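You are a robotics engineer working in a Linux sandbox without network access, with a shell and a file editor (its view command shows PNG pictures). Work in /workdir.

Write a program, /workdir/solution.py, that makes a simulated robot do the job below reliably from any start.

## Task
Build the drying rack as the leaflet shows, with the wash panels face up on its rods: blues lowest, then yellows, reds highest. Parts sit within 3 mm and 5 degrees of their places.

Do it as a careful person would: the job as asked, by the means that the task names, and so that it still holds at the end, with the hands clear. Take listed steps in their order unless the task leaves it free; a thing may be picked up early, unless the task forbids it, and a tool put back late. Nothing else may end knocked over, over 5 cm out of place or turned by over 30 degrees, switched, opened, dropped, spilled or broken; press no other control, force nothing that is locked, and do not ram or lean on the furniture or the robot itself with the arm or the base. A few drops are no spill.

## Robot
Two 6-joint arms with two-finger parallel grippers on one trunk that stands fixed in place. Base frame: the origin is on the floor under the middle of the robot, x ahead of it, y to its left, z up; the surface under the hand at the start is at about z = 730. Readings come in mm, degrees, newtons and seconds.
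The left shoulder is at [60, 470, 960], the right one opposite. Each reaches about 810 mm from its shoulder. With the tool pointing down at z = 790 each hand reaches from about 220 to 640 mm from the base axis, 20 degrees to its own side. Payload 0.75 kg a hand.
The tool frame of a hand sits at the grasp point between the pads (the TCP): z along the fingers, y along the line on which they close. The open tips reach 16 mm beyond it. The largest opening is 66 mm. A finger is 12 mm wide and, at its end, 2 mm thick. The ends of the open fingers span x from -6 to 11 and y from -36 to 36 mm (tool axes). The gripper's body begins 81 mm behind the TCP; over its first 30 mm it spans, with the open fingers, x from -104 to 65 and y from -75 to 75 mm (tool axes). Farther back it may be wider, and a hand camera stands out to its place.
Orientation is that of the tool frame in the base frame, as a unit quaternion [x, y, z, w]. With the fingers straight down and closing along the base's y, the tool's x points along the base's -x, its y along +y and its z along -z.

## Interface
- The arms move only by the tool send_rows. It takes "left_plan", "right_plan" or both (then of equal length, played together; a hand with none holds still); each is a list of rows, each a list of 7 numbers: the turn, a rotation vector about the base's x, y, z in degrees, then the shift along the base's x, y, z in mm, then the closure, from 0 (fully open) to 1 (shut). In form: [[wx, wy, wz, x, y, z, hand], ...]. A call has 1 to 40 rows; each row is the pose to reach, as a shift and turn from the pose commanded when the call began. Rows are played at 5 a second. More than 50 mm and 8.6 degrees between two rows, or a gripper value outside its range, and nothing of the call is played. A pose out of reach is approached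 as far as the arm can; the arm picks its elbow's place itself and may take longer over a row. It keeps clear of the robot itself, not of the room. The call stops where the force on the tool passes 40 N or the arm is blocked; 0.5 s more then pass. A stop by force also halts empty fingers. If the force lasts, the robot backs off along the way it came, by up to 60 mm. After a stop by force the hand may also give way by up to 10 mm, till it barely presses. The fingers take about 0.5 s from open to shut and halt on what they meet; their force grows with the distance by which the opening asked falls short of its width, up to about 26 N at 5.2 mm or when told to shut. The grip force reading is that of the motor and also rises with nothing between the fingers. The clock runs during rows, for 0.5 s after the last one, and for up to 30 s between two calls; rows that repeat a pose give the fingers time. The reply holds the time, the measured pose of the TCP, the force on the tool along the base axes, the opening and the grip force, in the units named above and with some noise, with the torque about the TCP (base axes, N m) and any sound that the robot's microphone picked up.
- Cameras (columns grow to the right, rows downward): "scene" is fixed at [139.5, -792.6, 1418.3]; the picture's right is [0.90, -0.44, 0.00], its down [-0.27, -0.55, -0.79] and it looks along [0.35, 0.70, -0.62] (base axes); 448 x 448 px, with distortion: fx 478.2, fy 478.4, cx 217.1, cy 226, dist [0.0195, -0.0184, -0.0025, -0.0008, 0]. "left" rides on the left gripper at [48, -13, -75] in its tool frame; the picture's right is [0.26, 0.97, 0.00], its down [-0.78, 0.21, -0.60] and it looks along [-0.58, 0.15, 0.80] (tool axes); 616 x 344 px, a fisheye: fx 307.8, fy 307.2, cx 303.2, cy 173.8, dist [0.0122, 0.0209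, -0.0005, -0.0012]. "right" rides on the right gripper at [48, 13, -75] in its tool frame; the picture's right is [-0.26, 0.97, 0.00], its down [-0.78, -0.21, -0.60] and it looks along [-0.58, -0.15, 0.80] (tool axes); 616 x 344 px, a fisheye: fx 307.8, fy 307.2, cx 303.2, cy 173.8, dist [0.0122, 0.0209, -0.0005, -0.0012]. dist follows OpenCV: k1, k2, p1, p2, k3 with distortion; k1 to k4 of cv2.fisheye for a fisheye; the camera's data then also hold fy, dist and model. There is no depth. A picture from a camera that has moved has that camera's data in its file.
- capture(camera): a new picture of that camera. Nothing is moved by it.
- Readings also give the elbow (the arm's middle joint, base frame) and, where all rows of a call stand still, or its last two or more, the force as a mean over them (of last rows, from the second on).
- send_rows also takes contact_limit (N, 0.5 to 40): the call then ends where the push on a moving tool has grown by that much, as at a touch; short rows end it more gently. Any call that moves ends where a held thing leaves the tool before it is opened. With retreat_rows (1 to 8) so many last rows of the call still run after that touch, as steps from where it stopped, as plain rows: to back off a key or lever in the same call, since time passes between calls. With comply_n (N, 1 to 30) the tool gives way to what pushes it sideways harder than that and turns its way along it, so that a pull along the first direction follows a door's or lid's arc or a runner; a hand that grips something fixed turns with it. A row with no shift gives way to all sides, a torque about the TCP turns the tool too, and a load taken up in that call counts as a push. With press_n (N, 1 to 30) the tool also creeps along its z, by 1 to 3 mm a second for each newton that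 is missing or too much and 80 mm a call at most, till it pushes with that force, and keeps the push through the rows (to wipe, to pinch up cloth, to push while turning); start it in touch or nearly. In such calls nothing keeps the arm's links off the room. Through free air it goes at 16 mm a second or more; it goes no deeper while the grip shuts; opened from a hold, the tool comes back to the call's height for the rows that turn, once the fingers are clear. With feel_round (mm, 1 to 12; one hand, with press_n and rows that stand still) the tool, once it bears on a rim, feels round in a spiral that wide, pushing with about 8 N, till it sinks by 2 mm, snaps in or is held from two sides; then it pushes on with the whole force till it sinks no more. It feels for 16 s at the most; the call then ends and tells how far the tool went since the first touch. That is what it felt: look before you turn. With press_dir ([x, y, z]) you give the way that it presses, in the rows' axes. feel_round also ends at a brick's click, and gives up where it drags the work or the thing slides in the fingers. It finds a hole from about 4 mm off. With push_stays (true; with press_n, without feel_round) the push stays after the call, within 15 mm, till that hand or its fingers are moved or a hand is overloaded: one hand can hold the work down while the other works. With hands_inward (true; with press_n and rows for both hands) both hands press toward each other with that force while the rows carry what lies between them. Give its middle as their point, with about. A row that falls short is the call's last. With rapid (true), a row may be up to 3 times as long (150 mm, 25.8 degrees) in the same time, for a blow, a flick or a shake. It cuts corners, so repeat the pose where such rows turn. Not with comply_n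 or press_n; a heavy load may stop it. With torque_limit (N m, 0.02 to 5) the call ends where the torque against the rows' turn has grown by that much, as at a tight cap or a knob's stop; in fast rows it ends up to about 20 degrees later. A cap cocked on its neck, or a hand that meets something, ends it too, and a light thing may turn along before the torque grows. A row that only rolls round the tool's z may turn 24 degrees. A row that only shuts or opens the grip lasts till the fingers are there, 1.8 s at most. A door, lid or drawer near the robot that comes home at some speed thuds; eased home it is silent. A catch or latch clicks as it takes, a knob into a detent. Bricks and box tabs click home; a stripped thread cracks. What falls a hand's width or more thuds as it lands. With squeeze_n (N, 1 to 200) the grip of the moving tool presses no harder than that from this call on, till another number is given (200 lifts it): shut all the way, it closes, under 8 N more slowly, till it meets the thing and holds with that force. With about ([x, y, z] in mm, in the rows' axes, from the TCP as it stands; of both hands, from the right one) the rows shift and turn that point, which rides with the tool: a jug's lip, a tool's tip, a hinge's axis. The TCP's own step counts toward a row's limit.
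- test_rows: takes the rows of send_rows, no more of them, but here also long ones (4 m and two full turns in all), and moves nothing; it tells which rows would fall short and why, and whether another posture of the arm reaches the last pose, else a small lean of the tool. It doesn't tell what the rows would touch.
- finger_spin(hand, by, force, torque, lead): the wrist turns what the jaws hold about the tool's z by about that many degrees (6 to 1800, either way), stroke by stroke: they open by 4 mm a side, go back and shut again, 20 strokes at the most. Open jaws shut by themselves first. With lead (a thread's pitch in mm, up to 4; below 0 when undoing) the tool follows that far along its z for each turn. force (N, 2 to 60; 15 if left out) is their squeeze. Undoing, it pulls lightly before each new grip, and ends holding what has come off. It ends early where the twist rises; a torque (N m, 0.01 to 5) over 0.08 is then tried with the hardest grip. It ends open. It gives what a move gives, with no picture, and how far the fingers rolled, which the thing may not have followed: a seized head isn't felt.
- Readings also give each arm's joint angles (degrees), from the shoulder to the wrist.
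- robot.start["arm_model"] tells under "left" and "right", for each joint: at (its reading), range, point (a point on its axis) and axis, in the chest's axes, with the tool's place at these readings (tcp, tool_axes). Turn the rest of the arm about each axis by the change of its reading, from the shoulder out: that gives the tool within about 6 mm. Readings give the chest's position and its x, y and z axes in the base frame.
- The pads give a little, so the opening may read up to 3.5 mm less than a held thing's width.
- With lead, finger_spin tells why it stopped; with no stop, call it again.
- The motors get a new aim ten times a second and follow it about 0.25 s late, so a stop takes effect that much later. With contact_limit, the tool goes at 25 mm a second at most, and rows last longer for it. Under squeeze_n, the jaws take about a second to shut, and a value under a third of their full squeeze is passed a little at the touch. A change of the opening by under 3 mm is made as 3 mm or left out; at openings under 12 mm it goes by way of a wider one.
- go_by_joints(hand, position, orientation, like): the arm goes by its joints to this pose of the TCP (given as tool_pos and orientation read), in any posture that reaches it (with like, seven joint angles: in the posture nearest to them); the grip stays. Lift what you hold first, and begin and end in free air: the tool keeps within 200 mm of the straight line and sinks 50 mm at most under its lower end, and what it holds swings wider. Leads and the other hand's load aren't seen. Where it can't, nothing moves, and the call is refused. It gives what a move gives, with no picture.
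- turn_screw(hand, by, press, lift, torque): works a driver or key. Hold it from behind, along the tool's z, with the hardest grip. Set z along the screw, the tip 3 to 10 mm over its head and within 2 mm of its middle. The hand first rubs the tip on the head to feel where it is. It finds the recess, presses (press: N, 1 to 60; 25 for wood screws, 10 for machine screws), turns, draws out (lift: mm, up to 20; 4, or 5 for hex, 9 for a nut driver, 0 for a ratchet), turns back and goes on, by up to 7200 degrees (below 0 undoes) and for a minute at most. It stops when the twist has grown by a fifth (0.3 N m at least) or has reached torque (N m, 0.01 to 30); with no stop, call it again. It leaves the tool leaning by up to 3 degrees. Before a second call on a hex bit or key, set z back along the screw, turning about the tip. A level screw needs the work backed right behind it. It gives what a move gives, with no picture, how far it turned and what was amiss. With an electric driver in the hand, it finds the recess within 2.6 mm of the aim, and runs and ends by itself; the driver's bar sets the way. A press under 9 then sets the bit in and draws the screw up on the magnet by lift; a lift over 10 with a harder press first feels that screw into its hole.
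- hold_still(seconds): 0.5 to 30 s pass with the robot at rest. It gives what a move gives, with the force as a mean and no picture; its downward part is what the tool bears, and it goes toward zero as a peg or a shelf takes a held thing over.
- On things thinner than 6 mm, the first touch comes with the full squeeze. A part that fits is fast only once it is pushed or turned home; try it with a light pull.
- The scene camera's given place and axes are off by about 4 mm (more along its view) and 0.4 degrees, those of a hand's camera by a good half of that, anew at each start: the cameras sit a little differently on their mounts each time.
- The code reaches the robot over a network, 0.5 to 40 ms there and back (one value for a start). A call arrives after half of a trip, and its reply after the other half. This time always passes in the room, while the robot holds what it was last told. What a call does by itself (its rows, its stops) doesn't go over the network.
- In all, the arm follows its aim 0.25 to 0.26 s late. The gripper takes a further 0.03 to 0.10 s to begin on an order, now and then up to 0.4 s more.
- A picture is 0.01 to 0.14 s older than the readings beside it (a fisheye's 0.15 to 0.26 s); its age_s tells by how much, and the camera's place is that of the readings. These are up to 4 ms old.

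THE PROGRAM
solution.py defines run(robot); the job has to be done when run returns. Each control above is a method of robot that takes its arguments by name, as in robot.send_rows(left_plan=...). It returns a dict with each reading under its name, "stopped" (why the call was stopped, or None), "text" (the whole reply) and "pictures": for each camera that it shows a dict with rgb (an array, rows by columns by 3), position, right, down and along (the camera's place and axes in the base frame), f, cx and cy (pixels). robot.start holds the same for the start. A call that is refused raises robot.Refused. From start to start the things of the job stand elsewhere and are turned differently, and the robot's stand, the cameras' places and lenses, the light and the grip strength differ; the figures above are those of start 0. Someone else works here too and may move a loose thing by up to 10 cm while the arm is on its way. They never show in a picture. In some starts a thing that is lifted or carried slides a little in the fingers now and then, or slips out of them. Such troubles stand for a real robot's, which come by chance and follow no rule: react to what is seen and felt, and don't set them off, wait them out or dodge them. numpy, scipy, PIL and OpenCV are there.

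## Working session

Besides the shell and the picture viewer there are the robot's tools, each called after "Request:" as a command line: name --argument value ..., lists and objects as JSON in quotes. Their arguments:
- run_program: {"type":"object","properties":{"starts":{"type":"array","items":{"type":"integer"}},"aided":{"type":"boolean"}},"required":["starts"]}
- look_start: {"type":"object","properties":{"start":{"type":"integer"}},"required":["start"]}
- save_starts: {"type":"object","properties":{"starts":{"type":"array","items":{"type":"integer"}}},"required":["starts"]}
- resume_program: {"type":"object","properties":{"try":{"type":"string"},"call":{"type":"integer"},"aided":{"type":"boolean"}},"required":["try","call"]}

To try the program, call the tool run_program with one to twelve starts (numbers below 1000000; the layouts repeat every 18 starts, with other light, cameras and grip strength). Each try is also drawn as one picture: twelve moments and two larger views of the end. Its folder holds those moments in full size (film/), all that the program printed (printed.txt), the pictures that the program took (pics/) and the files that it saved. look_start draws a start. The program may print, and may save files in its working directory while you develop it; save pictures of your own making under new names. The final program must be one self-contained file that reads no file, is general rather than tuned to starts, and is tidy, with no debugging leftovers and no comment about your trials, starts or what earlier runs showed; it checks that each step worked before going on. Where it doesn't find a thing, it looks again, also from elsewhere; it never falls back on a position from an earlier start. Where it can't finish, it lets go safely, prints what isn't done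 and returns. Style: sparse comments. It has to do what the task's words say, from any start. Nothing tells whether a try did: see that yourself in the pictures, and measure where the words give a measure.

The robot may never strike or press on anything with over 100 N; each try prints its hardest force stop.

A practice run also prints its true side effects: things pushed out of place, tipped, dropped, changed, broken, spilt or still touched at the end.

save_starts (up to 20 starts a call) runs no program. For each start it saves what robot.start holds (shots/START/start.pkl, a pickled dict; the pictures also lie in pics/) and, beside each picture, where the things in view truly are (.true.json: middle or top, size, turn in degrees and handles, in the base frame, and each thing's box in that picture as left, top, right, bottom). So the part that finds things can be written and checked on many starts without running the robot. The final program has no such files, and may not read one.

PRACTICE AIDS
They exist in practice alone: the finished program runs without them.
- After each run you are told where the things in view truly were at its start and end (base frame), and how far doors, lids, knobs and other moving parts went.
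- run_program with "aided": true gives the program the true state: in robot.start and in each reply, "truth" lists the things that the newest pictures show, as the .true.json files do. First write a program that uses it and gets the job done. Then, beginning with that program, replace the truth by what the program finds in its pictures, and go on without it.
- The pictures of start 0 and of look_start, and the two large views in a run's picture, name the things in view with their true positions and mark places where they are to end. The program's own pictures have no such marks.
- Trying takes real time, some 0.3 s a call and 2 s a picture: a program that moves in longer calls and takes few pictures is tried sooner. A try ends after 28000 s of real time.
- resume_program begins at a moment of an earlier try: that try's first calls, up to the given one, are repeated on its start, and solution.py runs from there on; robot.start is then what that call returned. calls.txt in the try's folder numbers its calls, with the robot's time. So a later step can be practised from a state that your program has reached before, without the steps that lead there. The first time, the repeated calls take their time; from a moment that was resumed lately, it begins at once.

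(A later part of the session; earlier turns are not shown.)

```bash
cd /workdir; cat s/h_table.py
```

```text
# ---------------------------------------------------------------- what is where

PARTS = {PANEL: 6, SIDE: 6, CAP: 2, ROD: 6}
HUES = {'ultramarine': 238, 'phthalo': 196, 'gamboge': 43, 'lemon': 58, 'scarlet': 4, 'rose': 340}
# How a part may rest: its turn, and the height that it rests at.
RESTS = {PANEL: [(UPRIGHT, MAT_Z + STANDS[PANEL][1]), (UPRIGHT, MAT_Z), (UPRIGHT, TABLE_Z)],
         ROD: [(UPRIGHT, MAT_Z + STANDS[ROD][1]), (UPRIGHT, MAT_Z), (UPRIGHT, TABLE_Z)],
         SIDE: [(UPRIGHT, MAT_Z), (UPRIGHT, TABLE_Z), (LYING, TABLE_Z), (LYING, MAT_Z)],
         CAP: [(UPRIGHT, MAT_Z), (UPRIGHT, TABLE_Z)]}


class Table:
    """The things on the table, as the hand cameras have shown them."""

    def __init__(self, arms):
        self.arms, self.things, self.fixtures, self.stands = arms, [], [], []
        self.mat = self.base = None
        self.pictures = 0

    def picture(self, arm):
        self.pictures += 1
        return View(arm, arm.robot.capture(camera=arm.name)['pictures'][arm.name], self.pictures)

    def parts(self, shape):
        return [thing for thing in self.things if thing.shape is shape]

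    def area(self):
        """The mat and the table around it, whose near edge is close to the mat's."""
        corners = apply(self.mat.T, MAT.corners[0])[:, :2]
        return np.array([corners.min(0) - [45, 220], corners.max(0) + [190, 220]])

    def terrain(self, without=None):
        return Terrain([thing for thing in self.things + self.fixtures
                        if thing is not without and thing.holder not in self.arms])

    def calibrate(self, views):
        """Finds the base and the mat, and with them the errors of both arms."""
        for _, T in proposals(BASE, UPRIGHT, MAT_Z, views, 3):
            for arm in self.arms:
                arm.error, arm.offset = np.zeros(15), np.zeros(15)
            base = Thing(BASE, T, (30, 30, 0.05, 0.05, 0.05, 10))
            adjust(self.arms + [base], views, [base], [], (45, 35, 25, 18, 12, 8))
            mat = Thing(MAT, proposals(MAT, UPRIGHT, TABLE_Z, views, 1)[0][1], (30, 30, 0.01, 0.001, 0.001, 5))
            adjust(self.arms + [base, mat], views, [base, mat], [base], (20, 15, 12, 8, 8, 5, 4, 3, 3, 2, 2))
            shares = [support(thing, views, [base])[0].mean() for thing in (base, mat)]
            log('calibrate', 100 * np.array(shares))  # dev
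            if min(shares) > 0.55:
                self.mat, self.base, self.things = mat, base, [mat, base]
                return True
        return False

    def find_leaflet(self, views):
        """It leans behind the mat, on the plane where the print of all views comes to match."""
        def ink(foot, half):
            ys = np.arange(-half, half, 3.0)
            lines = overlay(views, foot @ pose(R=rot(Y * (LEAFLET_LEAN - 90))), np.arange(0, 150, 3.0), ys, self.things)[0]
            amount = np.convolve((np.abs(lines) ** 2).mean(0), np.ones(LEAFLET_WIDTH // 3), 'same')
            return amount.max(), foot @ pose(Y * ys[amount.argmax()])

        foot = ink(self.mat.T @ pose(X * (MAT.high[0] + 60)), 700)[1]
        for shift, turn in ((15, 0), (0, 4), (5, 0), (0, 1.5)):
            tries = [ink(foot @ pose(X * k * shift, rot(Z * k * turn)), 270) for k in range(-3, 4)]
            foot = max(tries, key=lambda entry: entry[0])[1]
        self.fixtures.append(Thing(LEAFLET, foot))

    def align(self, view):
        """Lays a new view onto the known things, and follows the base, which slides easily."""
        self.base.doubt, self.base.offset = (2, 2, 0.05, 0.02, 0.02, 1), np.zeros(6)
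        adjust([view, self.base], [view], [thing for thing in self.things if thing.holder not in self.arms],
               self.things, (7, 5, 4, 3, 2, 2))
        view.arm.slack = view.slack

    def rack(self):
        return [self.base] + [thing for thing in self.things if thing.holder is self.base and thing.shape is not ROD]

    def align_to_rack(self, views, without):
        for view in views:
            view.offset = np.zeros(6)
        adjust(views, views, [thing for thing in self.rack() if thing is not without], self.things, (3, 2, 2))

    def find_base(self, views):
        before = self.base.local
        for T in [before] + [T for _, T in proposals(BASE, UPRIGHT, MAT_Z, views, 4, self.area())]:
            self.base.local, self.base.doubt, self.base.offset = T, (10, 10, 0.05, 0.02, 0.02, 5), np.zeros(6)
            adjust([self.base], views, self.rack(), self.things, (16, 11, 8, 5, 4, 3, 2, 2))
            if borne_out(self.rack(), views, self.things):
                return True
        self.base.local = before
        return False

    def on_rack(self, part):
        return inside(apply(inv(self.base.T) @ part.T, part.shape.skin), BASE.body + [[0, 0, 0], [0, 0, 300]], 3).any()

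    def rests(self, shape, area):
        """How a part may lie there after a fall: on any face, on anything broad enough."""
        heights = self.terrain().under(grid(*(span(*ends, 3) for ends in area.T)))[:, 0]
        floors, counts = np.unique(np.round(heights[heights < MAT_Z + 150] / 3) * 3, return_counts=True)
        turns = (UPRIGHT, LYING) if shape is SIDE else (UPRIGHT,)
        return RESTS[shape] + [(R, floor) for floor in floors[(counts > 50) & (floors > MAT_Z + 3)] for R in turns]

    def refine(self, views):
        for thing in self.things:
            thing.offset = np.zeros(6)
        adjust(self.arms + self.things + views, views, self.things, self.things, (4, 3, 2, 2))

    def name_panels(self, views):
        panels = [panel for panel in self.parts(PANEL) if panel.colour is None]
        names = [name for name in HUES if name not in [panel.colour for panel in self.parts(PANEL)]]
        hues = np.array([paint_hue(panel, views, self.things) for panel in panels])
        misfit = wrapped(hues[:, None] - np.array([HUES[name] for name in names])) ** 2
        for i, j in zip(*linear_sum_assignment(misfit)):
            panels[i].colour = names[j]
            log('panel', names[j], hues[i], panels[i].middle)  # dev

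    def note_stands(self):
        for shape, (stand, height) in STANDS.items():
            for part in self.parts(shape):
                if abs(part.T[2, 3] - ROD_RADIUS * (shape is ROD) - MAT_Z - height) < 2:
                    self.fixtures.append(Thing(stand, part.T))
                    self.stands.append((shape, part.T))

    def overlaps(self, thing):
        points = apply(thing.T, thing.shape.skin)
        return any(inside(apply(inv(other.T), points), other.shape.body + [[1], [-1]], 0).mean() > 0.06
                   or norm(other.middle - thing.middle) < 8 for other in self.things[1:])

    def find(self, shape, views, area, rests, leaning):
        """Adds the missing parts of a shape that the views show; returns the likely places of others."""
        wanted, found = PARTS[shape] - len(self.parts(shape)), []
        for R, floor in rests if wanted else []:
            for score, T in proposals(shape, R, floor, views, wanted + 2, area, 2.0, self.things[1:]):
                thing = Thing(shape, T)
                thing.since = views[0].number
                if not self.overlaps(thing):
                    shares = self.fit_found(thing, views, leaning)
                    found.append((shares.mean() + score * (1.5 if shape is ROD else 0.3), thing, shares, score))
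        doubtful = []
        for _, thing, shares, score in sorted(found, key=lambda entry: -entry[0]):
            if len(self.parts(shape)) < PARTS[shape] and not self.overlaps(thing):
                log('  found', shape.name, 100 * shares, 100 * score, thing.middle, rotvec(thing.T[:3, :3]), certain(shape, shares, score))  # dev
                if certain(shape, shares, score):
                    self.things.append(thing)
                else:
                    doubtful.append(thing.middle)
        return doubtful if len(self.parts(shape)) < PARTS[shape] else []

    def fit_found(self, thing, views, leaning):
        starts = [thing.T, thing.T @ pose(R=rot(Z * 180))] if thing.shape is PANEL else [thing.T]
        shares = fit(thing, sorted(starts, key=lambda T: -T[0, 0]), LEVEL, views, self.things)
        if leaning and 0.3 < shares.mean() < 0.72:
            level = thing.local
            tilted = fit(thing, tilts(level, thing.shape), FREE, views, self.things, (8, 6, 4, 3, 2, 2))
            if tilted.mean() > shares.mean() + 0.1:
                return tilted
            thing.local, thing.doubt = level, LEVEL
        return shares

    def find_all(self, views, area):
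        """The plain cases first, so that they no longer hide the hard ones."""
        for shape in PARTS:
            self.find(shape, views, area, RESTS[shape][:1], False)
        return [place for shape in PARTS for place in self.find(shape, views, area, RESTS[shape], True)[:2]]

    def berths(self, shape, terrain, on_base):
        """Free places to put a part down between two grips, each with a penalty."""
        spots = grid(span(-140, 140, 14), span(-400, 400, 16), range(0, 180, 15) if shape is not PANEL else range(-60, 61, 15))
        poses = np.tile(np.eye(4), (len(spots), 1, 1))
        poses[:, :3, :3], poses[:, :2, 3] = rot(spots[:, 2:] * Z), spots[:, :2]
        poses = raised(self.mat.T @ poses, MAT_HEIGHT + ROD_RADIUS * (shape is ROD))
        poses = poses[np.argsort(np.abs(poses[:, 1, 3]) + np.random.default_rng(0).uniform(0, 330, len(poses)))]
        sole = grid(span(shape.low[0], shape.high[0], 10), span(shape.low[1], shape.high[1], 10), [0])
        ground = terrain.under(apply(poses, sole))
        floor = ground[..., 0].max(1)
        free = (ground[..., 0].min(1) > floor - 1) & (ground[..., 3].max(1) < floor + Terrain.MARGINS[3, 1] + 1)
        free &= (np.abs(floor - MAT_Z) < 1) | (np.abs(floor - MAT_Z - BASE_HEIGHT) < 1) & (shape is SIDE and on_base)
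        poses = raised(poses[free], (floor[free] - MAT_Z)[:, None])[:300]
        vacant = [T for kind, T in self.stands if kind is shape and terrain.under(apply(T, sole))[:, 0].max() < T[2, 3] + 2]
        return [(T, 3 if shape in STANDS else 0) for T in poses] + [(T, 0) for T in vacant]


def borne_out(things, views, others):
    """Whether the views show these things where they are thought to be; None if they show too little of them."""
    hits, counts = np.sum([(shares * counts, counts) for shares, counts in (support(t, views, others) for t in things)], 0)
    if counts.sum() < 25:
        return None
    return bool((hits > 0.38 * counts)[counts > 12].all() and hits.sum() > 0.5 * counts.sum())


def certain(shape, shares, score):
    """Whether edges and colours leave no doubt that a thing is there."""
    return shares.min() > 0.53 and shares.mean() > (0.6 if shape is PANEL else 0.66) and score > (0.72 if shape is ROD else 0.25)
```

```bash
cd /workdir; cat s/i_build.py
```

```text
# ---------------------------------------------------------------- the job

# Tool poses of the left hand for the first look: x, y, z, yaw, tilt, lean. The right hand mirrors them.
SURVEY = np.array([(340, 140, 970, 0, 0, 0), (420, 120, 930, 0, -18, 0), (430, 150, 930, -60, -5, 0),
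                   (400, 70, 910, -10, 20, 15), (330, 170, 920, -90, -15, 0), (300, 60, 920, 20, -20, -15),
                   (320, 280, 920, 0, -22, 0), (480, 260, 920, -10, -20, 0), (400, 280, 920, 65, -5, 0),
                   (460, 440, 920, 0, -18, 0), (310, 460, 930, 10, -10, 10), (480, 430, 920, -75, 10, 0)])
PARK = np.array([300, 330, 970, 0, 0, 0])
SQUEEZE = {SIDE: 200, CAP: 200, ROD: 200, PANEL: 200}
# The height from which a part is let into its slot, and the axes along which the slot doesn't guide it.
ENTRY = {SIDE: PEG_HEIGHT + 2.5, CAP: PEG_HEIGHT + 2.5, ROD: NOTCH_DEPTH + 2, PANEL: 1}
LOOSE = {SIDE: np.zeros(3), CAP: np.zeros(3), ROD: Y, PANEL: X + Y}
DITHER = np.array([0 * X, 0 * X, -X, X, Y, -Y])


def mirrored(arm, row):
    x, y, z, *turn = row * [1, arm.side, 1, arm.side, 1, arm.side]
    return hand_pose((x, y, z), *turn)


class Slot:
    """A place on the rack, in the base's frame."""

    def __init__(self, shape, x, y, z, yaw=0, colour=None, below=None):
        self.shape, self.local, self.colour, self.below = shape, pose((x, y, z), rot(Z * yaw)), colour, below

    def __str__(self):
        x, y, z = self.local[:3, 3]
        where = ('far' if x > 0 else 'near') if self.shape is ROD else 'left' if y > 0 else 'right'
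        return f'the {where} {self.colour + " " if self.colour else ""}{self.shape.name}, {z:.0f} mm up'

    def takes(self, part):
        return part.shape is self.shape and part.colour == self.colour

    def miss(self, local):
        """How far a pose in the base's frame is from this place."""
        if self.shape is ROD:
            axis = local[:3, 0] * np.sign(local[1, 0])
            return np.r_[local[:3, 3] - self.local[:3, 3], angle(Y, axis) * unit(np.cross(Y, axis))]
        return min((gap(T, self.local) for T in local @ symmetries(self.shape)), key=lambda d: norm(d[3:]))

    def fits(self, local):
        miss = self.miss(local)
        return (norm(miss[:3] * LOOSE[self.shape]) < 2.1 and norm(miss[:2]) < 4 and abs(miss[2]) < 2.2
                and norm(miss[3:5]) < 2 and abs(miss[5]) < 3.2)


def leaflet_steps():
    steps, stacks = [], [None, None]
    for level, colours in enumerate((('ultramarine', 'phthalo'), ('gamboge', 'lemon'), ('scarlet', 'rose'), None)):
        floor = BASE_HEIGHT + level * SIDE_HEIGHT
        stacks = [Slot(SIDE if colours else CAP, 0, y, floor, below=below) for y, below in zip((STACK_Y, -STACK_Y), stacks)]
        steps.append(stacks)
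        if colours:
            axis = floor + SIDE_HEIGHT - NOTCH_DEPTH + ROD_RADIUS
            steps.append([Slot(ROD, x, 0, axis, 90) for x in (NOTCH_X, -NOTCH_X)])
            steps.append([Slot(PANEL, 0, y, axis + ROD_RADIUS, colour=c) for y, c in zip((PANEL_Y, -PANEL_Y), colours)])
    return steps


class Stuck(Exception):
    """The job can't go on."""


class Builder:
    def __init__(self, robot):
        self.arms = [Arm(robot, 'left', 1), Arm(robot, 'right', -1)]
        self.table, self.steps = Table(self.arms), leaflet_steps()
        self.slots = [slot for step in self.steps for slot in step]
        self.move = None

    # ------------------------------------------------------------ moving

    def outline(self, arm):
        hand = hand_points(round(arm.opening))
        return np.vstack([hand, apply(arm.load.local, arm.load.shape.skin)]) if arm.load else hand

    def above(self, arm, T, margin, points=None):
        """The lowest pose from T upward that keeps this margin."""
        room = self.table.terrain().room(T[None], self.outline(arm) if points is None else points)[0, margin]
        return arm.within_reach(raised(T, max(0, -room)))

    def travel(self, arm, T):
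        """Up, across as low as is safe, and down; the other arm makes way first."""
        for other in self.arms:
            if other is not arm and norm(gap(other.meant, mirrored(other, PARK))) > 20:
                self.cross(other, mirrored(other, PARK))
        self.cross(arm, T)

    def cross(self, arm, T):
        start, terrain, points = arm.meant, self.table.terrain(), self.outline(arm)
        for extra in range(0, 200, 10):
            height = max(start[2, 3], T[2, 3]) + extra
            a, b = (arm.within_reach(raised(P, height - P[2, 3])) for P in (start, T))
            path = arm.arc(arm.joints(a), arm.joints(b), 10)
            if terrain.room(np.array([arm.pose_at(q) for q in path]), points)[:, -1].min() >= 0 or height > 990:
                break
        up = arm.line(start, a, 25) + [arm.joints(a)] if height > start[2, 3] + 3 else []
        down = [path[-1]] + arm.line(b, T, 22) if height > T[2, 3] + 3 else []
        arm.play(up + arm.arc(arm.joints(a), path[-1], 30) + down + [arm.joints(T)] * 2)
        arm.learn()

    # ------------------------------------------------------------ looking

    def survey(self, rows):
        views = []
        for arm in self.arms:
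            for row in rows:
                self.travel(arm, self.above(arm, mirrored(arm, row), -1))
                views.append(self.table.picture(arm))
        return views

    def look_at(self, point, earlier):
        """A picture of this point, from another direction than the earlier views."""
        terrain, found = self.table.terrain(), []
        seen_from = np.array([view.camera()[:3, 3] - point for view in earlier] or [-Z])
        for arm in [arm for arm in self.arms if arm.load] or self.arms:
            lens = LENS * [1, arm.side, 1]
            poses = np.array([hand_pose(point, yaw, tilt) @ pose(unit(lens) * far - lens)
                              for yaw, tilt, far in grid(range(-120, 121, 30), (-28, -14, 0, 14), (190, 240, 290))])
            cost = arm.strain(poses) + np.where(terrain.room(poses, self.outline(arm))[:, -1] < 0, np.inf, 0)
            eyes = apply(poses, lens)[:, 0] - point
            cost += norm(eyes, axis=1) / 25 + angle(eyes, Z) / 15 + np.maximum(0, 40 - angle(eyes[:, None], seen_from).min(1)) / 3
            cost += norm(poses[:, :3, 3] - arm.T[:3, 3], axis=1) / 200
            found.append((cost.min(), arm, poses[cost.argmin()]))
        cost, arm, T = min(found, key=lambda entry: entry[0])
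        if not np.isfinite(cost):
            return []
        self.travel(arm, T)
        return [self.look(arm)]

    def look(self, arm):
        view = self.table.picture(arm)
        self.table.align(view)
        log('  look', view.number, arm.name, view.slack, self.table.base.offset[[0, 1, 5]], *['%s%d/%d' % (t.shape.name[0], 100 * s @ c / c.sum(), c.sum()) for t in self.table.things for s, c in [support(t, [view], self.table.things)] if c.sum() > 20])  # dev
        VIEWS.append((view, [(t, t.local, t.holder) for t in self.table.things]))  # dev
        return view

    def take_stock(self):
        table = self.table
        for attempt in range(3):
            views = self.survey(SURVEY + np.array([12, -12, 8, 8, 0, 0]) * attempt)
            if table.calibrate(views):
                break
        else:
            raise Stuck('the base was not found')
        doubtful = table.find_all(views, table.area())
        table.refine(views)
        table.find_leaflet(views)
        for arm in self.arms:
            arm.blur = 1.2
        for _ in range(2):
            for point in doubtful:
                views += self.look_at(point, views[-2:])
            doubtful = table.find_all(views, table.area())
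        table.name_panels(views)
        table.note_stands()

    def search(self, shape, point, views=()):
        """Looks for a missing part at this point, then around it, then everywhere."""
        table, views = self.table, list(views)
        log('search', shape.name, point)  # dev
        count, places = len(table.parts(shape)), [point, point]
        for turn, radius in enumerate((150, 230, 230, 1000)):
            area = np.clip(point[:2] + [[-radius], [radius]], *table.area())
            views += [view for place in places for view in self.look_at(place, views)] if turn < 3 else self.survey(SURVEY)
            places = table.find(shape, views, area, table.rests(shape, area), True)[:2] if views else []
            if len(table.parts(shape)) > count:
                table.name_panels(views)
                return
            places += [point * [1, 1, 0] + Z * MAT_Z + rot(Z * (a + 45 * turn)) @ X * 90 for a in (0, 120, 240)]

    def lose(self, part, views=()):
        self.table.things.remove(part)
        self.search(part.shape, part.middle, views)

    def seen(self, part, views, keep=0):
        """Refits a part if the views bear it out; a change of less than `keep` is left out."""
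        start, things = part.local, self.table.things
        doubt = IN_NOTCH if part.shape is ROD and part.holder else RESTING
        if fit(part, [start], doubt, views, things).min() < 0.65:
            fit(part, [shifted(start, d * doubt[:3]) for d in grid((0, -2, 2), (0, -2, 2), [0])], doubt, views, things)
        verdict = borne_out([part], views, things)
        log('  seen', part.shape.name, verdict, 100 * support(part, views, things)[0], support(part, views, things)[1], gap(part.local, start))  # dev
        if not verdict or norm(gap(part.local, start)) < keep:
            part.local = start
        return verdict

    def check_base(self, views):
        """Finds the base again if it has been moved; says whether it was in its place."""
        table, fresh = self.table, []
        if borne_out(table.rack(), views, table.things) is not False:
            return True
        log('base amiss')  # dev
        for turn in range(6):
            fresh += self.look_at(table.base.middle + rot(Z * 72 * turn) @ X * 70 * (turn > 0), fresh)
            if turn and table.find_base(fresh):
                return False
        raise Stuck('the base was lost')

    def inspect(self, part, neighbours=()):
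        """Checks where a part is and that its neighbours have stayed, from more sides while there is doubt."""
        table, views, doubtful = self.table, [], [part, *neighbours]
        for turn in range(3):
            first, earlier = doubtful[0], list(views)
            for point in apply(first.T, [-100 * X, 100 * X]) if first.shape is ROD else [first.middle]:
                views += self.look_at(point, earlier)
            if not self.check_base(views):
                views = self.look_at(first.middle, [])
            if part.holder:
                table.align_to_rack(views, first)
            verdicts = {other: self.seen(other, views, 0 if other is part else 1.6) for other in doubtful}
            doubtful = [other for other, verdict in verdicts.items() if verdict is False or verdict is None and other is part
                        or other.holder and not self.slot_of(other)]
            if not doubtful:
                return
        for other in doubtful:
            if verdicts[other] is False:
                self.lose(other, views)

    def measure_load(self, arm, view):
        """Refits the held part, which may have slid or swung between the pads."""
        part, pads, things = arm.load, pose(TIP - Z * 5), self.table.things
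        start = part.local
        shares = fit(part, [start], HELD, [view], things, (6, 4, 3, 2))
        if shares[support(part, [view], things)[1] > 12].min(initial=1) < 0.72:
            starts = [pads @ pose((x, 0, z), rot(Y * pitch)) @ inv(pads) @ start
                      for x, z, pitch in grid((0, -4, 4), (0, -4, 4), (0, -4, 4, -9, 9, -16, 16))]
            shares = fit(part, starts, HELD, [view], things, (7, 5, 4, 3, 2))
            if borne_out([part], [view], things) is not True:
                part.local = start
        log('  in hand', 100 * shares, support(part, [view], self.table.things)[1], gap(part.local, start))  # dev

    # ------------------------------------------------------------ handling

    def pick(self, move):
        arm, part, grasp = move.arm, move.part, move.grasp
        part.local = part.local @ move.symmetry
        self.travel(arm, self.above(arm, raised(part.T @ grasp.pose @ pose(Z * -25), 40), -1))
        before, view = part.T, self.look(arm)
        if not self.seen(part, [view]):
            self.inspect(part)
            if part not in self.table.things or norm(gap(part.T, before)) > 6:
                return False
        T = part.T @ grasp.pose
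        arm.asked = grasp.opening
        top = apply(part.T, part.shape.body.reshape(-1, 3))[:, 2].max()
        hover = raised(T, max(self.above(arm, T, 3, hand_points(grasp.opening))[2, 3] - T[2, 3], top + 3 - apply(T, TIP)[0, 2]))
        self.travel(arm, raised(hover, 15))
        if self.reach_down(arm, hover, T, 1.0 if grasp.seats else 0.55):
            arm.grip(0, 5, squeeze_n=SQUEEZE[part.shape])
            log('  gripped', arm.opening, gap(T, arm.T))  # dev
        if not -4.5 < arm.opening - grasp.width < 2:
            self.release(arm, grasp.opening)
            return False
        # The pads centre the part and square it to the hand.
        contact = pose(apply(grasp.pose, TIP)[0])
        nominal = inv(grasp.pose) @ contact
        shift = gap(inv(arm.T) @ part.T @ contact, nominal) * [1, 0, 1, 0, 1, 0]
        move.origin = arm.T, part.T
        part.holder, part.local, arm.load = arm, nudged(nominal, shift) @ inv(contact), part
        arm.slide(arm.within_reach(raised(arm.T, 30)), 8)
        return True

    def reach_down(self, arm, hover, T, tolerance):
        """Lowers the open fingers to T; says whether they got there."""
        lead = np.zeros(3)
        for attempt in range(4):
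            arm.settle(shifted(hover, lead * [1, 1, 0]), 1.3 * tolerance)
            arm.slide(shifted(T, lead), 6)
            miss = gap(T, arm.T)[:3]
            log('  down', gap(T, arm.T))  # dev
            if norm(miss) < tolerance * (2.7 + 0.3 * attempt):
                return True
            lead = np.clip(lead + 0.7 * miss, -4, 4)
            arm.slide(hover, 8)
        return False

    def release(self, arm, opening):
        part, arm.load = arm.load, None
        if part:
            part.set(part.T)
            part.since = self.table.pictures + 1
        arm.grip(opening, 4)
        arm.slide(arm.within_reach(raised(arm.meant, 28)), 8)
        self.cross(arm, self.above(arm, arm.meant, -1, hand_points(WIDE)))
        arm.asked = WIDE

    def destination(self, move):
        """The poses of the tool and of the held part at its next place, and whether that is its slot."""
        for berths in (False, True) if move.slot else (True,):
            cost, T, final = self.plan(move.part.shape, move.slot, berths).put(move)
            if cost < (25 if move.direct else 9):
                break
        log('  to', final, cost, T[:3, 3])  # dev
        return (T @ inv(move.part.local), T, final) if np.isfinite(cost) else (*move.origin, False)

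    def lower(self, arm, tool, entry, tolerance):
        """Sets the held part down with the tool at this pose."""
        self.travel(arm, raised(tool, entry + 15))
        arm.settle(raised(tool, entry), tolerance)
        if arm.load.shape is not PANEL:
            arm.press(3)

    def put(self, move):
        """Brings the held part to its slot, or to a berth: on the way, or if it won't go in."""
        arm, part, shape = move.arm, move.part, move.part.shape
        loose, lead = LOOSE[shape], np.zeros(3)
        self.measure_load(arm, self.look(arm))
        for attempt in range(len(DITHER) + 1):
            move.slot = move.slot if attempt < len(DITHER) else None
            self.travel(arm, self.above(arm, self.destination(move)[0] @ pose(SIGHT * -100), -1))
            view = self.look(arm)
            self.measure_load(arm, view)
            self.check_base([view])
            tool, T, final = self.destination(move)
            if not final:
                self.lower(arm, tool, min(ENTRY[shape], 6), 1.5)
                break
            self.lower(arm, shifted(tool, lead + DITHER[attempt] * (1 - loose)), ENTRY[shape], 0.75)
            miss = gap(part.T, T)
            log('  put', miss)  # dev
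            if miss[2] < 3 and norm(miss[:3] * loose) < 1.2 + 0.15 * attempt:
                T = shifted(T, miss[:3] * loose)
                break
            lead -= 0.5 * miss[:3] * loose
            arm.slide(raised(tool, ENTRY[shape] + 15), 6)
        self.release(arm, move.grasp.opening)
        neighbours = self.exposed() if final else []
        part.set(T, self.table.base if final else None)
        self.inspect(part, [other for other in neighbours if other is not part])
        log('  placed', move.slot.miss(inv(self.table.base.T) @ part.T) if final else part.middle)  # dev

    def recover(self, arm, move):
        """After a stop: puts down what is still held, or finds what has fallen and checks what it may have hit."""
        part, table = arm.load, self.table
        if part and arm.opening > move.grasp.width - 5:
            arm.slide(arm.within_reach(raised(arm.T, 30)), 8)
        else:
            self.release(arm, max(arm.opening, 30))
        if move and move.arm.load:
            self.put(move)
        elif part:
            floor = np.median(table.terrain(part).under(apply(part.T, part.shape.skin))[:, 0])
            part.set(raised(part.T, floor + 10 - part.middle[2]))
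            self.lose(part)
            near = [other for other in table.things[2:] if norm(other.middle - part.middle) < 110
                    and (other in self.exposed() or not self.slot_of(other))]
            if near:
                self.inspect(near[0], near[1:])

    # ------------------------------------------------------------ deciding

    def slot_of(self, part):
        local = inv(self.table.base.T) @ part.T
        return next((slot for slot in self.slots if slot.takes(part) and slot.fits(local)), None)

    def filled(self):
        """The parts that sit in their slots, by slot."""
        slots = {self.slot_of(part): part for part in self.table.things[2:] if part.holder not in self.arms}
        return {slot: slots[slot] for slot in self.slots if slot in slots}

    def exposed(self):
        return list(self.filled().values())[-4:]

    def goal(self, slot):
        below = self.filled().get(slot.below)
        return below.T @ pose(Z * SIDE_HEIGHT) if below else self.table.base.T @ slot.local

    def plan(self, shape, slot, with_berths):
        terrain, berths = self.table.terrain(), []
        if with_berths:
            berths = self.table.berths(shape, terrain, on_base=bool(slot))
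            berths += [(self.goal(other), 0) for step in self.steps if slot in step and shape in STANDS
                       for other in step if other is not slot and other not in self.filled()]
        if not berths and not slot:
            raise Stuck('no free place on the mat')
        return Plan(self.arms, shape, self.goal(slot) if slot else None, berths, terrain)

    def next_move(self, step):
        """The slot to work on and the parts that may go there; a stray part on the rack goes first."""
        table, filled = self.table, self.filled()
        for slot, part in filled.items():
            part.set(table.base.T @ nudged(slot.local, slot.miss(inv(table.base.T) @ part.T) * [1, 1, 0, 0, 0, 1]), table.base)
        due = self.slots[:self.slots.index(step[-1]) + 1]
        strays = [part for part in table.things[2:] if table.on_rack(part) and self.slot_of(part) not in due]
        waiting = [slot for slot in step if slot not in filled]
        if strays:
            part = max(strays, key=lambda part: part.middle[2])
            free = [slot for slot in waiting if slot.takes(part) and not any(
                inside(apply(inv(self.goal(slot)) @ other.T, other.shape.skin), slot.shape.body, 2).any()
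                for other in strays if other is not part)]
            return min(free, key=lambda slot: norm(self.goal(slot)[:3, 3] - part.middle), default=None), [part]
        slot = waiting[0]
        taken = [filled.get(other) for other in self.slots[:self.slots.index(slot)]]
        return slot, [part for part in table.things[2:] if slot.takes(part) and part not in taken]

    def choose(self, slot, parts, avoid):
        """The easiest move that brings one of these parts toward the slot, or with no slot off the rack."""
        for berths in (False, True) if slot else (True,):
            plan = self.plan(parts[0].shape, slot, berths)
            cost, move = min((plan.pick(part, self.table.terrain(part), avoid) for part in parts), key=lambda entry: entry[0])
            if cost < 16:
                break
        if not np.isfinite(cost):
            raise Stuck(f'a {parts[0].shape.name} is out of reach')
        move.slot = slot
        log('plan', str(slot), cost, move.direct, move.arm.name, 'from', move.part.middle, 'grasp', gap(move.grasp.pose, pose(R=DOWN)), move.grasp.opening)  # dev
        return move

    def build(self):
        self.take_stock()
        rounds, avoid, stopped = {}, [], None
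        while step := next((step for step in self.steps if any(slot not in self.filled() for slot in step)), None):
            rounds[step[0]] = rounds.get(step[0], 0) + 1
            if rounds[step[0]] > 18:
                raise Stuck('the parts would not sit')
            try:
                if stopped:
                    self.recover(stopped, self.move)
                    stopped = None
                    continue
                slot, parts = self.next_move(step)
                if not parts:
                    self.search(slot.shape, self.table.base.middle)
                    continue
                self.move = self.choose(slot, parts, avoid)
                avoid.append((self.move.arm, self.move.grasp))
                if self.pick(self.move):
                    self.put(self.move)
                    if norm(self.move.part.T[:3, 3] - self.move.origin[1][:3, 3]) > 8:
                        avoid = []
            except Halted as halt:
                stopped = halt.arm

    def finish(self):
        """Puts back what is still held, and takes the hands away."""
        for arm in self.arms:
            for attempt in range(3):
                try:
                    if arm.load and arm.opening > 3:
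                        self.lower(arm, self.move.origin[0], 6, 2)
                    if arm.load:
                        self.release(arm, self.move.grasp.opening)
                    self.cross(arm, mirrored(arm, PARK))
                    break
                except Halted:
                    continue


def run(robot):
    builder = Builder(robot)
    try:
        builder.build()
    except (Stuck, Halted, robot.Refused) as reason:
        filled = builder.filled() if builder.table.base else {}
        print(f'Stopped: {reason}. Not in place:', '; '.join(str(slot) for slot in builder.slots if slot not in filled))
    builder.finish()
```

```bash
cd /workdir; cat lg.sh rc.py pic.py mk.py ed.py; cat rp.py; ls runs/018_start0; W=150 ./lg.sh 018_start0 0 2000 'plan|placed|STOP|search|amiss|Stop|to ' | tail -50
```

```text
#!/bin/bash
# lg.sh run from to [pattern]
awk -v a=${2:-0} -v b=${3:-99999} '$1+0>=a && $1+0<=b' runs/$1/log.txt | grep -E "${4:-plan|put|placed|STOP|search|amiss|SOUND|False|None|gripped|cpu|Error}" | sed 's/  */ /g; s/\[ /[/g; s/ \]/]/g' | cut -c1-${W:-150}
import pickle,numpy as np,sys
np.set_printoptions(precision=1,suppress=True,linewidth=220)
st,rec=pickle.load(open(f'runs/{sys.argv[1]}/rec.pkl','rb'))
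for i in range(int(sys.argv[2]),int(sys.argv[3])+1):
    n,k,o=rec[i-1]
    if n=='capture': print(i,n);continue
    h='left' if 'left_plan' in k else 'right';P=np.array(k[h+'_plan'])
    print(i,h[0],len(P),P[-1],np.array(o[h+'_tool_pos']),o[h+'_opening'],'F',np.array(o[h+'_force']),'q',np.delete(o[h+'_joint angles'],2),o['text'].split('1.0]]')[-1].strip()[:200] if len(sys.argv)>4 else '')
# pic.py RUN cols scale call call ... : pictures taken at (or last before) these calls, turned upright
import pickle,sys,glob,os,cv2,numpy as np
d='runs/'+sys.argv[1];st,rec=pickle.load(open(d+'/rec.pkl','rb'));cols=int(sys.argv[2]);s=float(sys.argv[3])
P=[f for f in sorted(glob.glob(d+'/pics/*.png'),key=lambda f:int(os.path.basename(f).split('_')[0])) if not os.path.basename(f).startswith('000')]
ims=[]
for c in map(int,sys.argv[4:]):
    j=sum(r[0]=='capture' for r in rec[:c])-1;im=cv2.imread(P[j])[::-1,::-1];im=cv2.resize((255*(im/255.)**.85).astype(np.uint8),None,fx=s,fy=s,interpolation=cv2.INTER_AREA)
    cv2.putText(im,str(c),(3,14),0,.5,(0,255,0),1);ims.append(im)
ims+=[ims[0]*0]*(-len(ims)%cols);cv2.imwrite('v/a.png',np.vstack([np.hstack(ims[i:i+cols]) for i in range(0,len(ims),cols)]))
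# mk.py dev [patch code] | final
import sys,glob,re
src=''.join(open(f).read() for f in sorted(glob.glob('/workdir/s/*.py')))
if sys.argv[1]=='final':
    src=''.join(l for l in src.splitlines(True) if not l.rstrip().endswith('# dev'))
else:
    src+='''

import pickle,collections,traceback,time as _t
np.set_printoptions(precision=1,suppress=True,linewidth=220)
VIEWS=collections.deque(maxlen=1);REC=[];LOGF=None
def log(*a):
    print(len(REC),*[('%.1f'%x if isinstance(x,(float,np.floating)) else x) for x in a],file=LOGF,flush=True)
def _slim(o):
    o=dict(o)
    if 'pictures' in o: o['pictures']={k:{a:b for a,b in p.items() if a!='rgb'} for k,p in o['pictures'].items()}
    return o
class _Rec:
    def __init__(s,r): s.r=r;s.start=r.start;s.Refused=r.Refused
    def __getattr__(s,n):
        def f(**k):
            o=getattr(s.r,n)(**k);REC.append((n,k,_slim(o)))
            if o.get('stopped'): log('STOPPED',o['stopped'])
            if 'sound' in o.get('text','').lower() or 'thud' in o.get('text',''): log('SOUND',[l for l in o['text'].splitlines() if 'sound' in l.lower() or 'thud' in l])
            return o
        return f
_run=run
def run(robot):
    global LOGF
    LOGF=open('log.txt','w');t0=_t.process_time()
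    try: _run(_Rec(robot))
    except Exception: log(traceback.format_exc());print(traceback.format_exc()[-300:])
    pickle.dump((_slim(robot.start),REC),open('rec.pkl','wb'));log('cpu',_t.process_time()-t0)
'''+(sys.argv[2] if len(sys.argv)>2 else '')+'\n'
open('/workdir/solution.py','w').write(src);compile(src,'s','exec');print(len(src.splitlines()),'lines')
def sub(f,a,b,n=1):
    f=f if '/' in f or '.' in f else __import__('glob').glob(f'/workdir/s/{f}_*.py')[0]
    s=open(f).read();assert a in s,(f,a);open(f,'w').write(s.replace(a,b) if n==0 else s.replace(a,b,n))
def cut(f,a,b,new=''):
    f=f if '/' in f or '.' in f else __import__('glob').glob(f'/workdir/s/{f}_*.py')[0]
    s=open(f).read();i=s.index(a);j=s.index(b,i) if b else len(s);open(f,'w').write(s[:i]+new+s[j:])
# replay a recorded run offline: B=replay('011_start0',upto=call)
exec(open('off.py').read())
class Done(BaseException): pass
class Replay:
    class Refused(Exception): pass
    def __init__(s,d,upto):
        s.d='runs/'+d;s.start,s.rec=pickle.load(open(s.d+'/rec.pkl','rb'));s.i=0;s.upto=min(upto,len(s.rec))
        s.pics=[f for f in sorted(glob.glob(s.d+'/pics/*.png'),key=lambda f:int(os.path.basename(f).split('_')[0])) if not os.path.basename(f).startswith('000')]
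    def __getattr__(s,n):
        def f(**k):
            if s.i>=s.upto: raise Done
            if n=='capture':
                while s.i<s.upto-1 and s.rec[s.i][0]!=n: s.i+=1;print('skip call',s.i)
            elif s.rec[s.i][0]=='capture':
                print('extra call',s.i);return [o for m,_,o in s.rec[:s.i] if m!='capture'][-1]
            m,_,o=s.rec[s.i];s.i+=1
            if m=='capture':
                j=sum(r[0]=='capture' for r in s.rec[:s.i])-1
                o=dict(o,pictures={c:dict(p,rgb=cv2.imread(s.pics[j])[:,:,::-1]) for c,p in o['pictures'].items()})
            return o
        return f
VIEWS=[]
def replay(d,upto=10**9,show=10**9):
    global log,ROB
    ROB=Replay(d,upto);B=Builder(ROB)
    def log(*a):
        if ROB.i>=show: print(ROB.i,*[('%.1f'%x if isinstance(x,(float,np.floating)) else x) for x in a])
    try: B.build()
    except (Done,Stuck,Halted) as e: print('ended',repr(e))
    return B
def state(n):
    view,S=[x for x in VIEWS if x[0].number==n][0];out=[]
    for t,l,h in S:
        c=Thing(t.shape,l);c.holder=h if isinstance(h,Arm) else None
        if isinstance(h,Thing): c.local=[x[1] for x in S if x[0] is h][0]@l
        out.append(c)
    return view,out
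def show(ns,cols=3,scale=1,marks=True):
    tile([draw(state(n)[0],state(n)[1] if marks else [],scale) for n in ns],cols)
class _P(pickle.Pickler):
    def persistent_id(s,o): return ('S',o.name) if isinstance(o,Shape) else ('R','') if isinstance(o,Replay) else None
class _U(pickle.Unpickler):
    def persistent_load(s,p): return SH[p[1]] if p[0]=='S' else None
def keep(o,f): _P(open(f,'wb')).dump(o)
def back(f): return _U(open(f,'rb')).load()
calls.txt
film
film.png
log.txt
pics
printed.txt
rec.pkl
solution.py
169 plan the near rod, 48 mm up 8.4 True left from [424.1 242.8 753.4] grasp [-24.1 0. 10.4 0. -12. 0.] 28
179 to True 1.8 [481.5 -42.7 789.4]
181 to True 1.8 [482. -42.8 789.4]
197 placed [0. -0.9 0. -0. 0. 0.]
197 plan the left ultramarine panel, 52 mm up 12.9 True right from [370. -327.1 753.6] grasp [-15. 0. 11.9 0. -22. 0.] 66.0
206 to True 6.0 [507.9 -6.5 794.3]
208 to True 4.1 [509.5 -6.3 794.3]
216 placed [-0.9 -0.2 0.2 0.1 -0. -0.1]
216 plan the right phthalo panel, 52 mm up 7.4 True right from [521.6 -241.9 753.6] grasp [0.9 0. 11.9 0. -12. 0.] 66.0
224 to True 2.1 [509.6 -77. 794.4]
226 to True 2.1 [509.6 -78. 794.4]
236 placed [0.1 1.5 0.2 0.1 -0.1 -0.1]
236 plan the left side, 54 mm up 7.8 True left from [529.2 218.8 760.] grasp [-14. 0. 35.1 0. -22. 0.] 38
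245 to True 1.6 [510.6 46.7 795.3]
247 to True 1.7 [511.2 47.3 795.3]
268 placed [1.3 0.2 -0.2 -0. 0. 0.7]
268 plan None 6.9 False left from [510.3 47.9 813.4] grasp [-14. 0. 35.1 0. -22. 0.] 38
276 to False 1.0 [541.4 230.5 742.]
278 to False 1.0 [541.4 230.5 742.]
286 placed [539.9 231.2 759.6]
286 plan None 7.4 False right from [508. -76.9 796.] grasp [0.9 0. 11.9 0. -12. 0.] 66.0
296 to False 3.3 [521.6 -241.9 752.1]
298 to False 0.5 [521.6 -241.9 752.1]
305 placed [520.8 -241.4 753.5]
305 plan None 12.8 False right from [508.7 -6.3 796.] grasp [-15. 0. 11.9 0. -22. 0.] 66.0
314 to False 6.3 [370. -327.1 752.1]
316 to False 6.4 [370. -327.1 752.1]
324 placed [369. -328.3 753.4]
324 plan the far rod, 48 mm up 8.3 True right from [538.2 -39.9 789.6] grasp [-1. 0. 10.4 0. -22. 0.] 28
334 to True 1.7 [535.9 -41.4 789.6]
336 to True 1.7 [535.8 -41.9 789.5]
343 to True 1.7 [535.8 -41.9 789.5]
345 to True 1.7 [535. -42.2 789.5]
358 placed [0. 0.1 0. 0. 0. -0.]
358 plan the left ultramarine panel, 52 mm up 12.7 True right from [369. -328.3 753.4] grasp [-15. 0. 11.9 0. -22. 0.] 66.0
368 to True 3.9 [505.2 -6.7 794.5]
370 to True 3.6 [506.1 -6.3 794.5]
379 placed [-0.2 0.7 0.3 0.1 -0.1 0.1]
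379 plan the right phthalo panel, 52 mm up 7.1 True right from [520.8 -241.4 753.5] grasp [-13.1 0. 11.9 0. -12. 0.] 66.0
391 to True 3.6 [506.7 -78. 794.6]
393 to True 3.6 [506.2 -78.1 794.6]
404 placed [-1.1 0.7 0.2 0.1 0. 0.2]
404 plan the left side, 54 mm up 6.8 True left from [539.9 231.2 759.6] grasp [-14. 0. 35.1 0. -22. 0.] 38
416 to True 1.5 [507.3 46.8 795.4]
418 to True 1.6 [508. 47.3 795.5]
425 to True 1.6 [508. 47.3 795.5]
427 to True 1.6 [508.1 47.5 795.5]
434 to True 1.6 [508.1 47.5 795.5]
436 to True 1.5 [508.2 47.7 795.5]
446 placed [1.5 -0.1 -0.1 0.1 0. 0.2]
```

```bash
cd /workdir; cat runs/018_start0/printed.txt | cut -c1-300; W=150 ./lg.sh 018_start0 0 168 'plan|placed|STOP|search|amiss|Stop|found.*True' | tail -50; echo; cat runs/018_start19/printed.txt | cut -c1-200;  W=150 ./lg.sh 018_start19 60 2000 'plan|placed|STOP|search|amiss|Stop|put' | tail -50
```

```text
Stopped: a side is out of reach. Not in place: the right side, 54 mm up; the far rod, 84 mm up; the near rod, 84 mm up; the left gamboge panel, 88 mm up; the right lemon panel, 88 mm up; the left side, 90 mm up; the right side, 90 mm up; the far rod, 120 mm up; the near rod, 120 mm up; the left scar
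50 found panel [86.3 92.7] 76.4 [522.1 -241.6 753.6] [0. 0. -0.] True
50 found panel [86.1 96.6] 67.7 [370.1 -411.7 753.5] [-0. -0. -0.2] True
50 found panel [86.3 88.9] 74.3 [370.1 -326.6 753.6] [-0. -0. -0.2] True
50 found panel [77.8 94.9] 75.2 [522.6 -411.2 753.6] [0. -0. 0.3] True
50 found panel [82.6 83.4] 69.8 [370. -241.8 753.6] [-0. -0. -0.1] True
50 found panel [75.7 83.7] 66.2 [522.1 -326.5 753.6] [-0. 0. 0.] True
50 found side [85.7 84.3] 55.6 [529.7 123.1 760.] [0. -0. 0.4] True
50 found side [86.8 78.5] 57.3 [529.4 170.9 760.] [-0. -0. 0.] True
50 found side [83.4 79.1] 61.9 [529.1 218.9 760.] [0. 0. 0.2] True
50 found side [90. 75.1] 54.4 [565.2 309.7 760.] [0. 0. -6.7] True
50 found side [82.8 77.4] 61.6 [528.9 266.8 760.] [0. 0. 0.4] True
50 found cap [86.1 85.2] 55.9 [393.4 -124.1 751.] [-0. -0. -89.7] True
50 found cap [90.2 79.1] 56.1 [393.2 39.3 751.] [0. -0. -89.9] True
50 found rod [78.2 90.3] 96.4 [424.1 242.3 753.5] [0. 0. -90.2] True
50 found rod [78.2 90.9] 90.8 [383.6 242.3 753.5] [0. 0. -89.6] True
50 found rod [78.9 74.2] 93.9 [346.3 -42.9 753.5] [-0. -0. -89.7] True
50 found rod [68.9 96.3] 87.6 [303.9 241.6 753.5] [0. 0. -89.7] True
50 found rod [70. 72.5] 94.7 [306.1 -43.6 753.5] [-0. -0. -89.6] True
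50 found rod [66.5 82.4] 88.0 [343.8 241.8 753.5] [0. 0. -89.9] True
50 found side [82. 60.7] 57.0 [480.1 421.8 738.] [6.5 -124.2 -124.2] True
50 plan the left side, 18 mm up 7.5 True left from [565.9 310. 760.] grasp [-14. 0. 35.1 0. -22. 0.] 38
73 placed [1.2 0.1 -0.1 0. -0. 0.4]
73 plan the right side, 18 mm up 14.3 False left from [529.1 266.9 760.] grasp [-14. 0. 35.1 0. -22. 0.] 38
93 placed [457.6 -41.9 777.5]
93 plan the right side, 18 mm up 5.2 True right from [457.6 -41.9 777.5] grasp [1.4 0. 35. 0. -12. 0.] 38
125 placed [0.4 0.3 -0. -0. -0.1 0.]
125 plan the far rod, 48 mm up 6.8 True right from [306.2 -43.5 753.5] grasp [0.9 0. 10.4 0. -12. 0.] 28
148 placed [0.1 0.3 0. 0. -0. 0.]
148 plan the near rod, 48 mm up 6.0 True right from [346.6 -42.8 753.5] grasp [0.9 0. 10.4 0. -12. 0.] 28
160 STOPPED stopped in row 5 (right hand): the held thing left the tool; the commanded pose is now the measured one
163 search rod [362.2 -47.7 752.]
167 found rod [69.6 105.6] 93.5 [348.3 -65.6 732.6] [5.3 5.4 -91.9] True

Stopped: a panel is out of reach. Not in place: the far rod, 48 mm up; the left ultramarine panel, 52 mm up; the right phthalo panel, 52 mm up; the left side, 54 mm up; the right side, 54 mm up; the f
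70 put [1. 1.3 1. 0.3 -0.2 -0.]
75 placed [0.7 0.1 -0.1 -0.1 -0.1 0.3]
75 plan the right side, 18 mm up 31.2 False left from [630. 305.4 760.] grasp [0. -6.7 42.5 35.2 -35.2 84.9] 50
98 plan the right side, 18 mm up 32.6 False left from [628.6 417. 738.] grasp [0. -8. 41.6 40.6 -40.6 83.2] 50
121 placed [585.3 -52. 777.5]
121 plan the right side, 18 mm up 9.5 True right from [585.3 -52. 777.5] grasp [-15.4 0. 35. 0. -32. 0.] 38
135 put [0.1 0. 0.5 0.3 0.2 0.]
140 placed [0.5 0.4 -0.1 0. -0. -0.1]
140 plan the far rod, 48 mm up 11.2 True right from [440.5 -50.2 753.5] grasp [-26. 0. 10.4 0. -22. 0.] 28
163 put [1.3 2.4 -0.1 0.3 -0.2 0.2]
174 put [1.8 0.8 -0.6 0.4 -0.9 0.2]
182 placed [0. 0.9 0. 0. -0. 0.]
182 plan the near rod, 48 mm up 8.0 True right from [400.8 -49.6 753.5] grasp [0.9 0. 10.4 0. -12. 0.] 28
200 put [1.5 1.7 0.2 0.4 -0.6 0.2]
210 put [1.3 0.3 0. 0.5 -0.6 0.1]
218 placed [-0. 0.4 -0. -0. 0. 0.]
218 plan the left ultramarine panel, 52 mm up 23.9 True right from [462.6 -335. 753.6] grasp [-53.5 0. 10.9 0. -42. 0.] 66.0
233 put [-0.6 -0. 0.8 0.1 -0.1 0.1]
238 base amiss
252 placed [2.3 0.6 0.7 0.2 0.3 0.9]
252 plan None 25.7 False right from [606.9 -14.8 796.9] grasp [-53.5 0. 10.9 0. -42. 0.] 66.0
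278 placed [606.9 -15.6 797.]
278 plan None 26.6 False right from [606.9 -15.6 797.] grasp [-57.1 0. 15. 0. -42. 0.] 66.0
296 placed [462.7 -335. 753.5]
296 plan the near rod, 48 mm up 9.4 True right from [576.1 -52.4 789.8] grasp [-24.1 0. 10.4 0. -12. 0.] 28
314 put [1.6 1.7 0.6 0.4 -0.5 0.3]
324 put [0.4 0.8 1.1 0.5 -0.4 0.]
332 placed [0. 0.5 0. 0. -0. 0.]
332 plan the left ultramarine panel, 52 mm up 23.7 True right from [462.7 -335. 753.5] grasp [-53.5 0. 10.9 0. -42. 0.] 66.0
348 put [0.4 -0.3 1.9 -0.1 -0. -0.2]
364 placed [1.3 0.2 0.1 0.1 -0. -0.1]
364 plan None 23.9 False right from [604. -15.7 796.2] grasp [-53.5 0. 10.9 0. -42. 0.] 66.0
392 search panel [604.1 -16. 796.6]
396 placed [604.1 -16. 796.6]
396 plan None 10.4 False right from [630. -63.5 789.8] grasp [-26. 0. 10.4 0. -22. 0.] 28
418 placed [444.9 -55.1 753.3]
```

```bash
cd /workdir; cat runs/018_start7/printed.txt | cut -c1-200;  W=130 ./lg.sh 018_start7 60 2000 'plan|placed|STOP|search|amiss|Stop|put' | head -70
```

```text
Stopped: the parts would not sit. Not in place: the near rod, 48 mm up; the left ultramarine panel, 52 mm up; the right phthalo panel, 52 mm up; the left side, 54 mm up; the right side, 54 mm up; the 
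68 put [-0.3 0.5 3.1 -0.2 0.1 0.1]
75 put [0.5 0.4 0.1 -0. 0.1 -0.1]
80 placed [0.5 -0. 0.1 -0. -0.1 0.1]
80 plan the right side, 18 mm up 10.1 True left from [473.8 316.2 760.] grasp [19.6 0. 32.8 0. 22. 0.] 38
95 put [1.2 -0.3 9.6 -0.4 -0.2 0.1]
104 put [0.5 -0.9 9.1 -0.1 -0.3 -0.1]
114 put [-0.3 -0. -0.2 -0.1 -0.1 0.]
121 placed [-0.1 0.4 0. 0.2 -0. 0.2]
121 plan the far rod, 48 mm up 6.0 True left from [250.4 55. 753.5] grasp [0.9 0. 10.4 0. -12. 0.] 28
138 put [-0.4 0.2 5.5 0. 0. 0.]
145 put [0.2 1.1 5.8 0.2 0.5 0.1]
156 put [-0.7 -1.6 5.5 0. -0.1 0.1]
165 put [0. 0.2 5.8 0.1 0.1 0.1]
172 put [-0.2 -0.5 5.8 -0.1 0. -0.]
180 put [-0.1 -0.1 5.7 0. 0. 0.1]
194 placed [250.5 53.4 753.2]
194 plan the far rod, 48 mm up 6.2 True left from [250.5 53.4 753.2] grasp [3. 0. 10. 0. 0. 0.] 28
210 put [-0. 0.3 5.7 0.1 0. 0.1]
221 put [-0.9 1.2 5.7 0.3 0.3 0.2]
228 put [-1.3 -0.6 5.3 0. -0.2 -0.1]
236 put [0.5 -0.8 13.7 0.1 -0.1 -0.1]
242 put [0.4 -0.6 2.1 -0.1 -0.4 0.2]
250 placed [-0. -1.5 -0. -0. 0. -0.]
250 plan the near rod, 48 mm up 5.5 True left from [290.6 54.9 753.5] grasp [3. 0. 10. 0. 0. 0.] 28
268 put [0.1 0.2 4.2 -0.1 0.1 0.1]
276 put [-0.1 -0.9 4.8 0. -0. -0.1]
290 put [-0.6 0.2 5.4 0.1 -0.2 0.]
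298 put [0.2 -0.2 11.4 0.1 0.1 -0.]
305 put [-0. 0.9 5.8 0.1 0.2 0.3]
314 put [0.1 -1. 5.4 0.1 0.2 0.2]
327 placed [291.7 56.5 753.2]
327 plan the near rod, 48 mm up 5.8 True left from [291.7 56.5 753.2] grasp [0.9 0. 10.4 0. -12. 0.] 28
342 put [0.8 0.3 4. 0.1 0.1 0.1]
348 put [-0.1 0.5 5.6 -0.3 0.3 0.2]
356 put [0.4 -0.7 5.1 -0.2 0.1 0.1]
363 put [1.4 -1.2 6. -0.1 0.2 -0.1]
372 put [0.6 0.8 6.5 -0.2 0.2 -0.]
381 put [-0.1 0.1 6.3 -0.2 -0.2 0.2]
395 placed [292.6 54. 753.1]
395 plan the near rod, 48 mm up 6.2 True left from [292.6 54. 753.1] grasp [-22. 0. 10. 0. 0. 0.] 28
410 put [-0.2 0.3 6.8 0.1 -0.1 0.]
419 put [0.6 -0.4 6.4 -0. -0. 0.]
429 put [-0.3 0.6 6.2 0.1 -0.1 0.1]
437 put [0.7 -0.9 7.5 0.1 0.2 -0.1]
444 put [0.7 0.1 6.6 -0.3 -0.1 0.]
450 put [0.4 1.9 6.8 0.2 0.2 0.1]
463 placed [292.3 54. 753.1]
463 plan the near rod, 48 mm up 6.6 True left from [292.3 54. 753.1] grasp [28. 0. 10. 0. 0. 0.] 28
474 base amiss
481 put [-0.2 3. 5.2 0.4 0.4 0.2]
489 put [-0.1 -1.2 5.1 0.2 -0.2 0.2]
497 put [-0.2 0.8 5.5 0.3 0.1 0.2]
507 put [0.2 -1.3 5.4 -0.1 0.1 0.]
515 put [0.1 0.1 6.4 0. 0.2 0.1]
518 base amiss
530 put [-0.5 -0.2 7.6 -0.1 0.2 0.2]
543 placed [254.4 54.8 753.4]
543 plan the near rod, 48 mm up 5.5 True left from [254.4 54.8 753.4] grasp [3. 0. 10. 0. 0. 0.] 28
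557 put [0. -0.2 5. 0.2 -0. 0.2]
566 put [0. 0.9 6.2 0. -0.2 0.2]
574 put [-0.9 -0.9 6. -0.2 -0. -0.]
583 put [0.5 0.8 5.8 -0. -0.1 0.2]
590 put [-0. 0.1 5.4 0.1 0.4 0.3]
600 put [-0.1 -0.1 5.2 -0.1 -0.3 -0.1]
613 placed [254. 61.4 753.3]
613 plan the near rod, 48 mm up 5.7 True left from [254. 61.4 753.3] grasp [0.9 0. 10.4 0. -12. 0.] 28
630 put [0.2 -0.7 -2. -0.2 -0.1 0.4]
650 placed [0.1 -7.3 -0. 0. 0. -0.1]
650 plan the near rod, 48 mm up 5.7 True left from [426. 48.6 789.3] grasp [3. 0. 10. 0. 0. 0.] 28
661 plan the near rod, 48 mm up 5.8 True left from [426.6 54.2 789.3] grasp [0.9 0. 10.4 0. -12. 0.] 28
```

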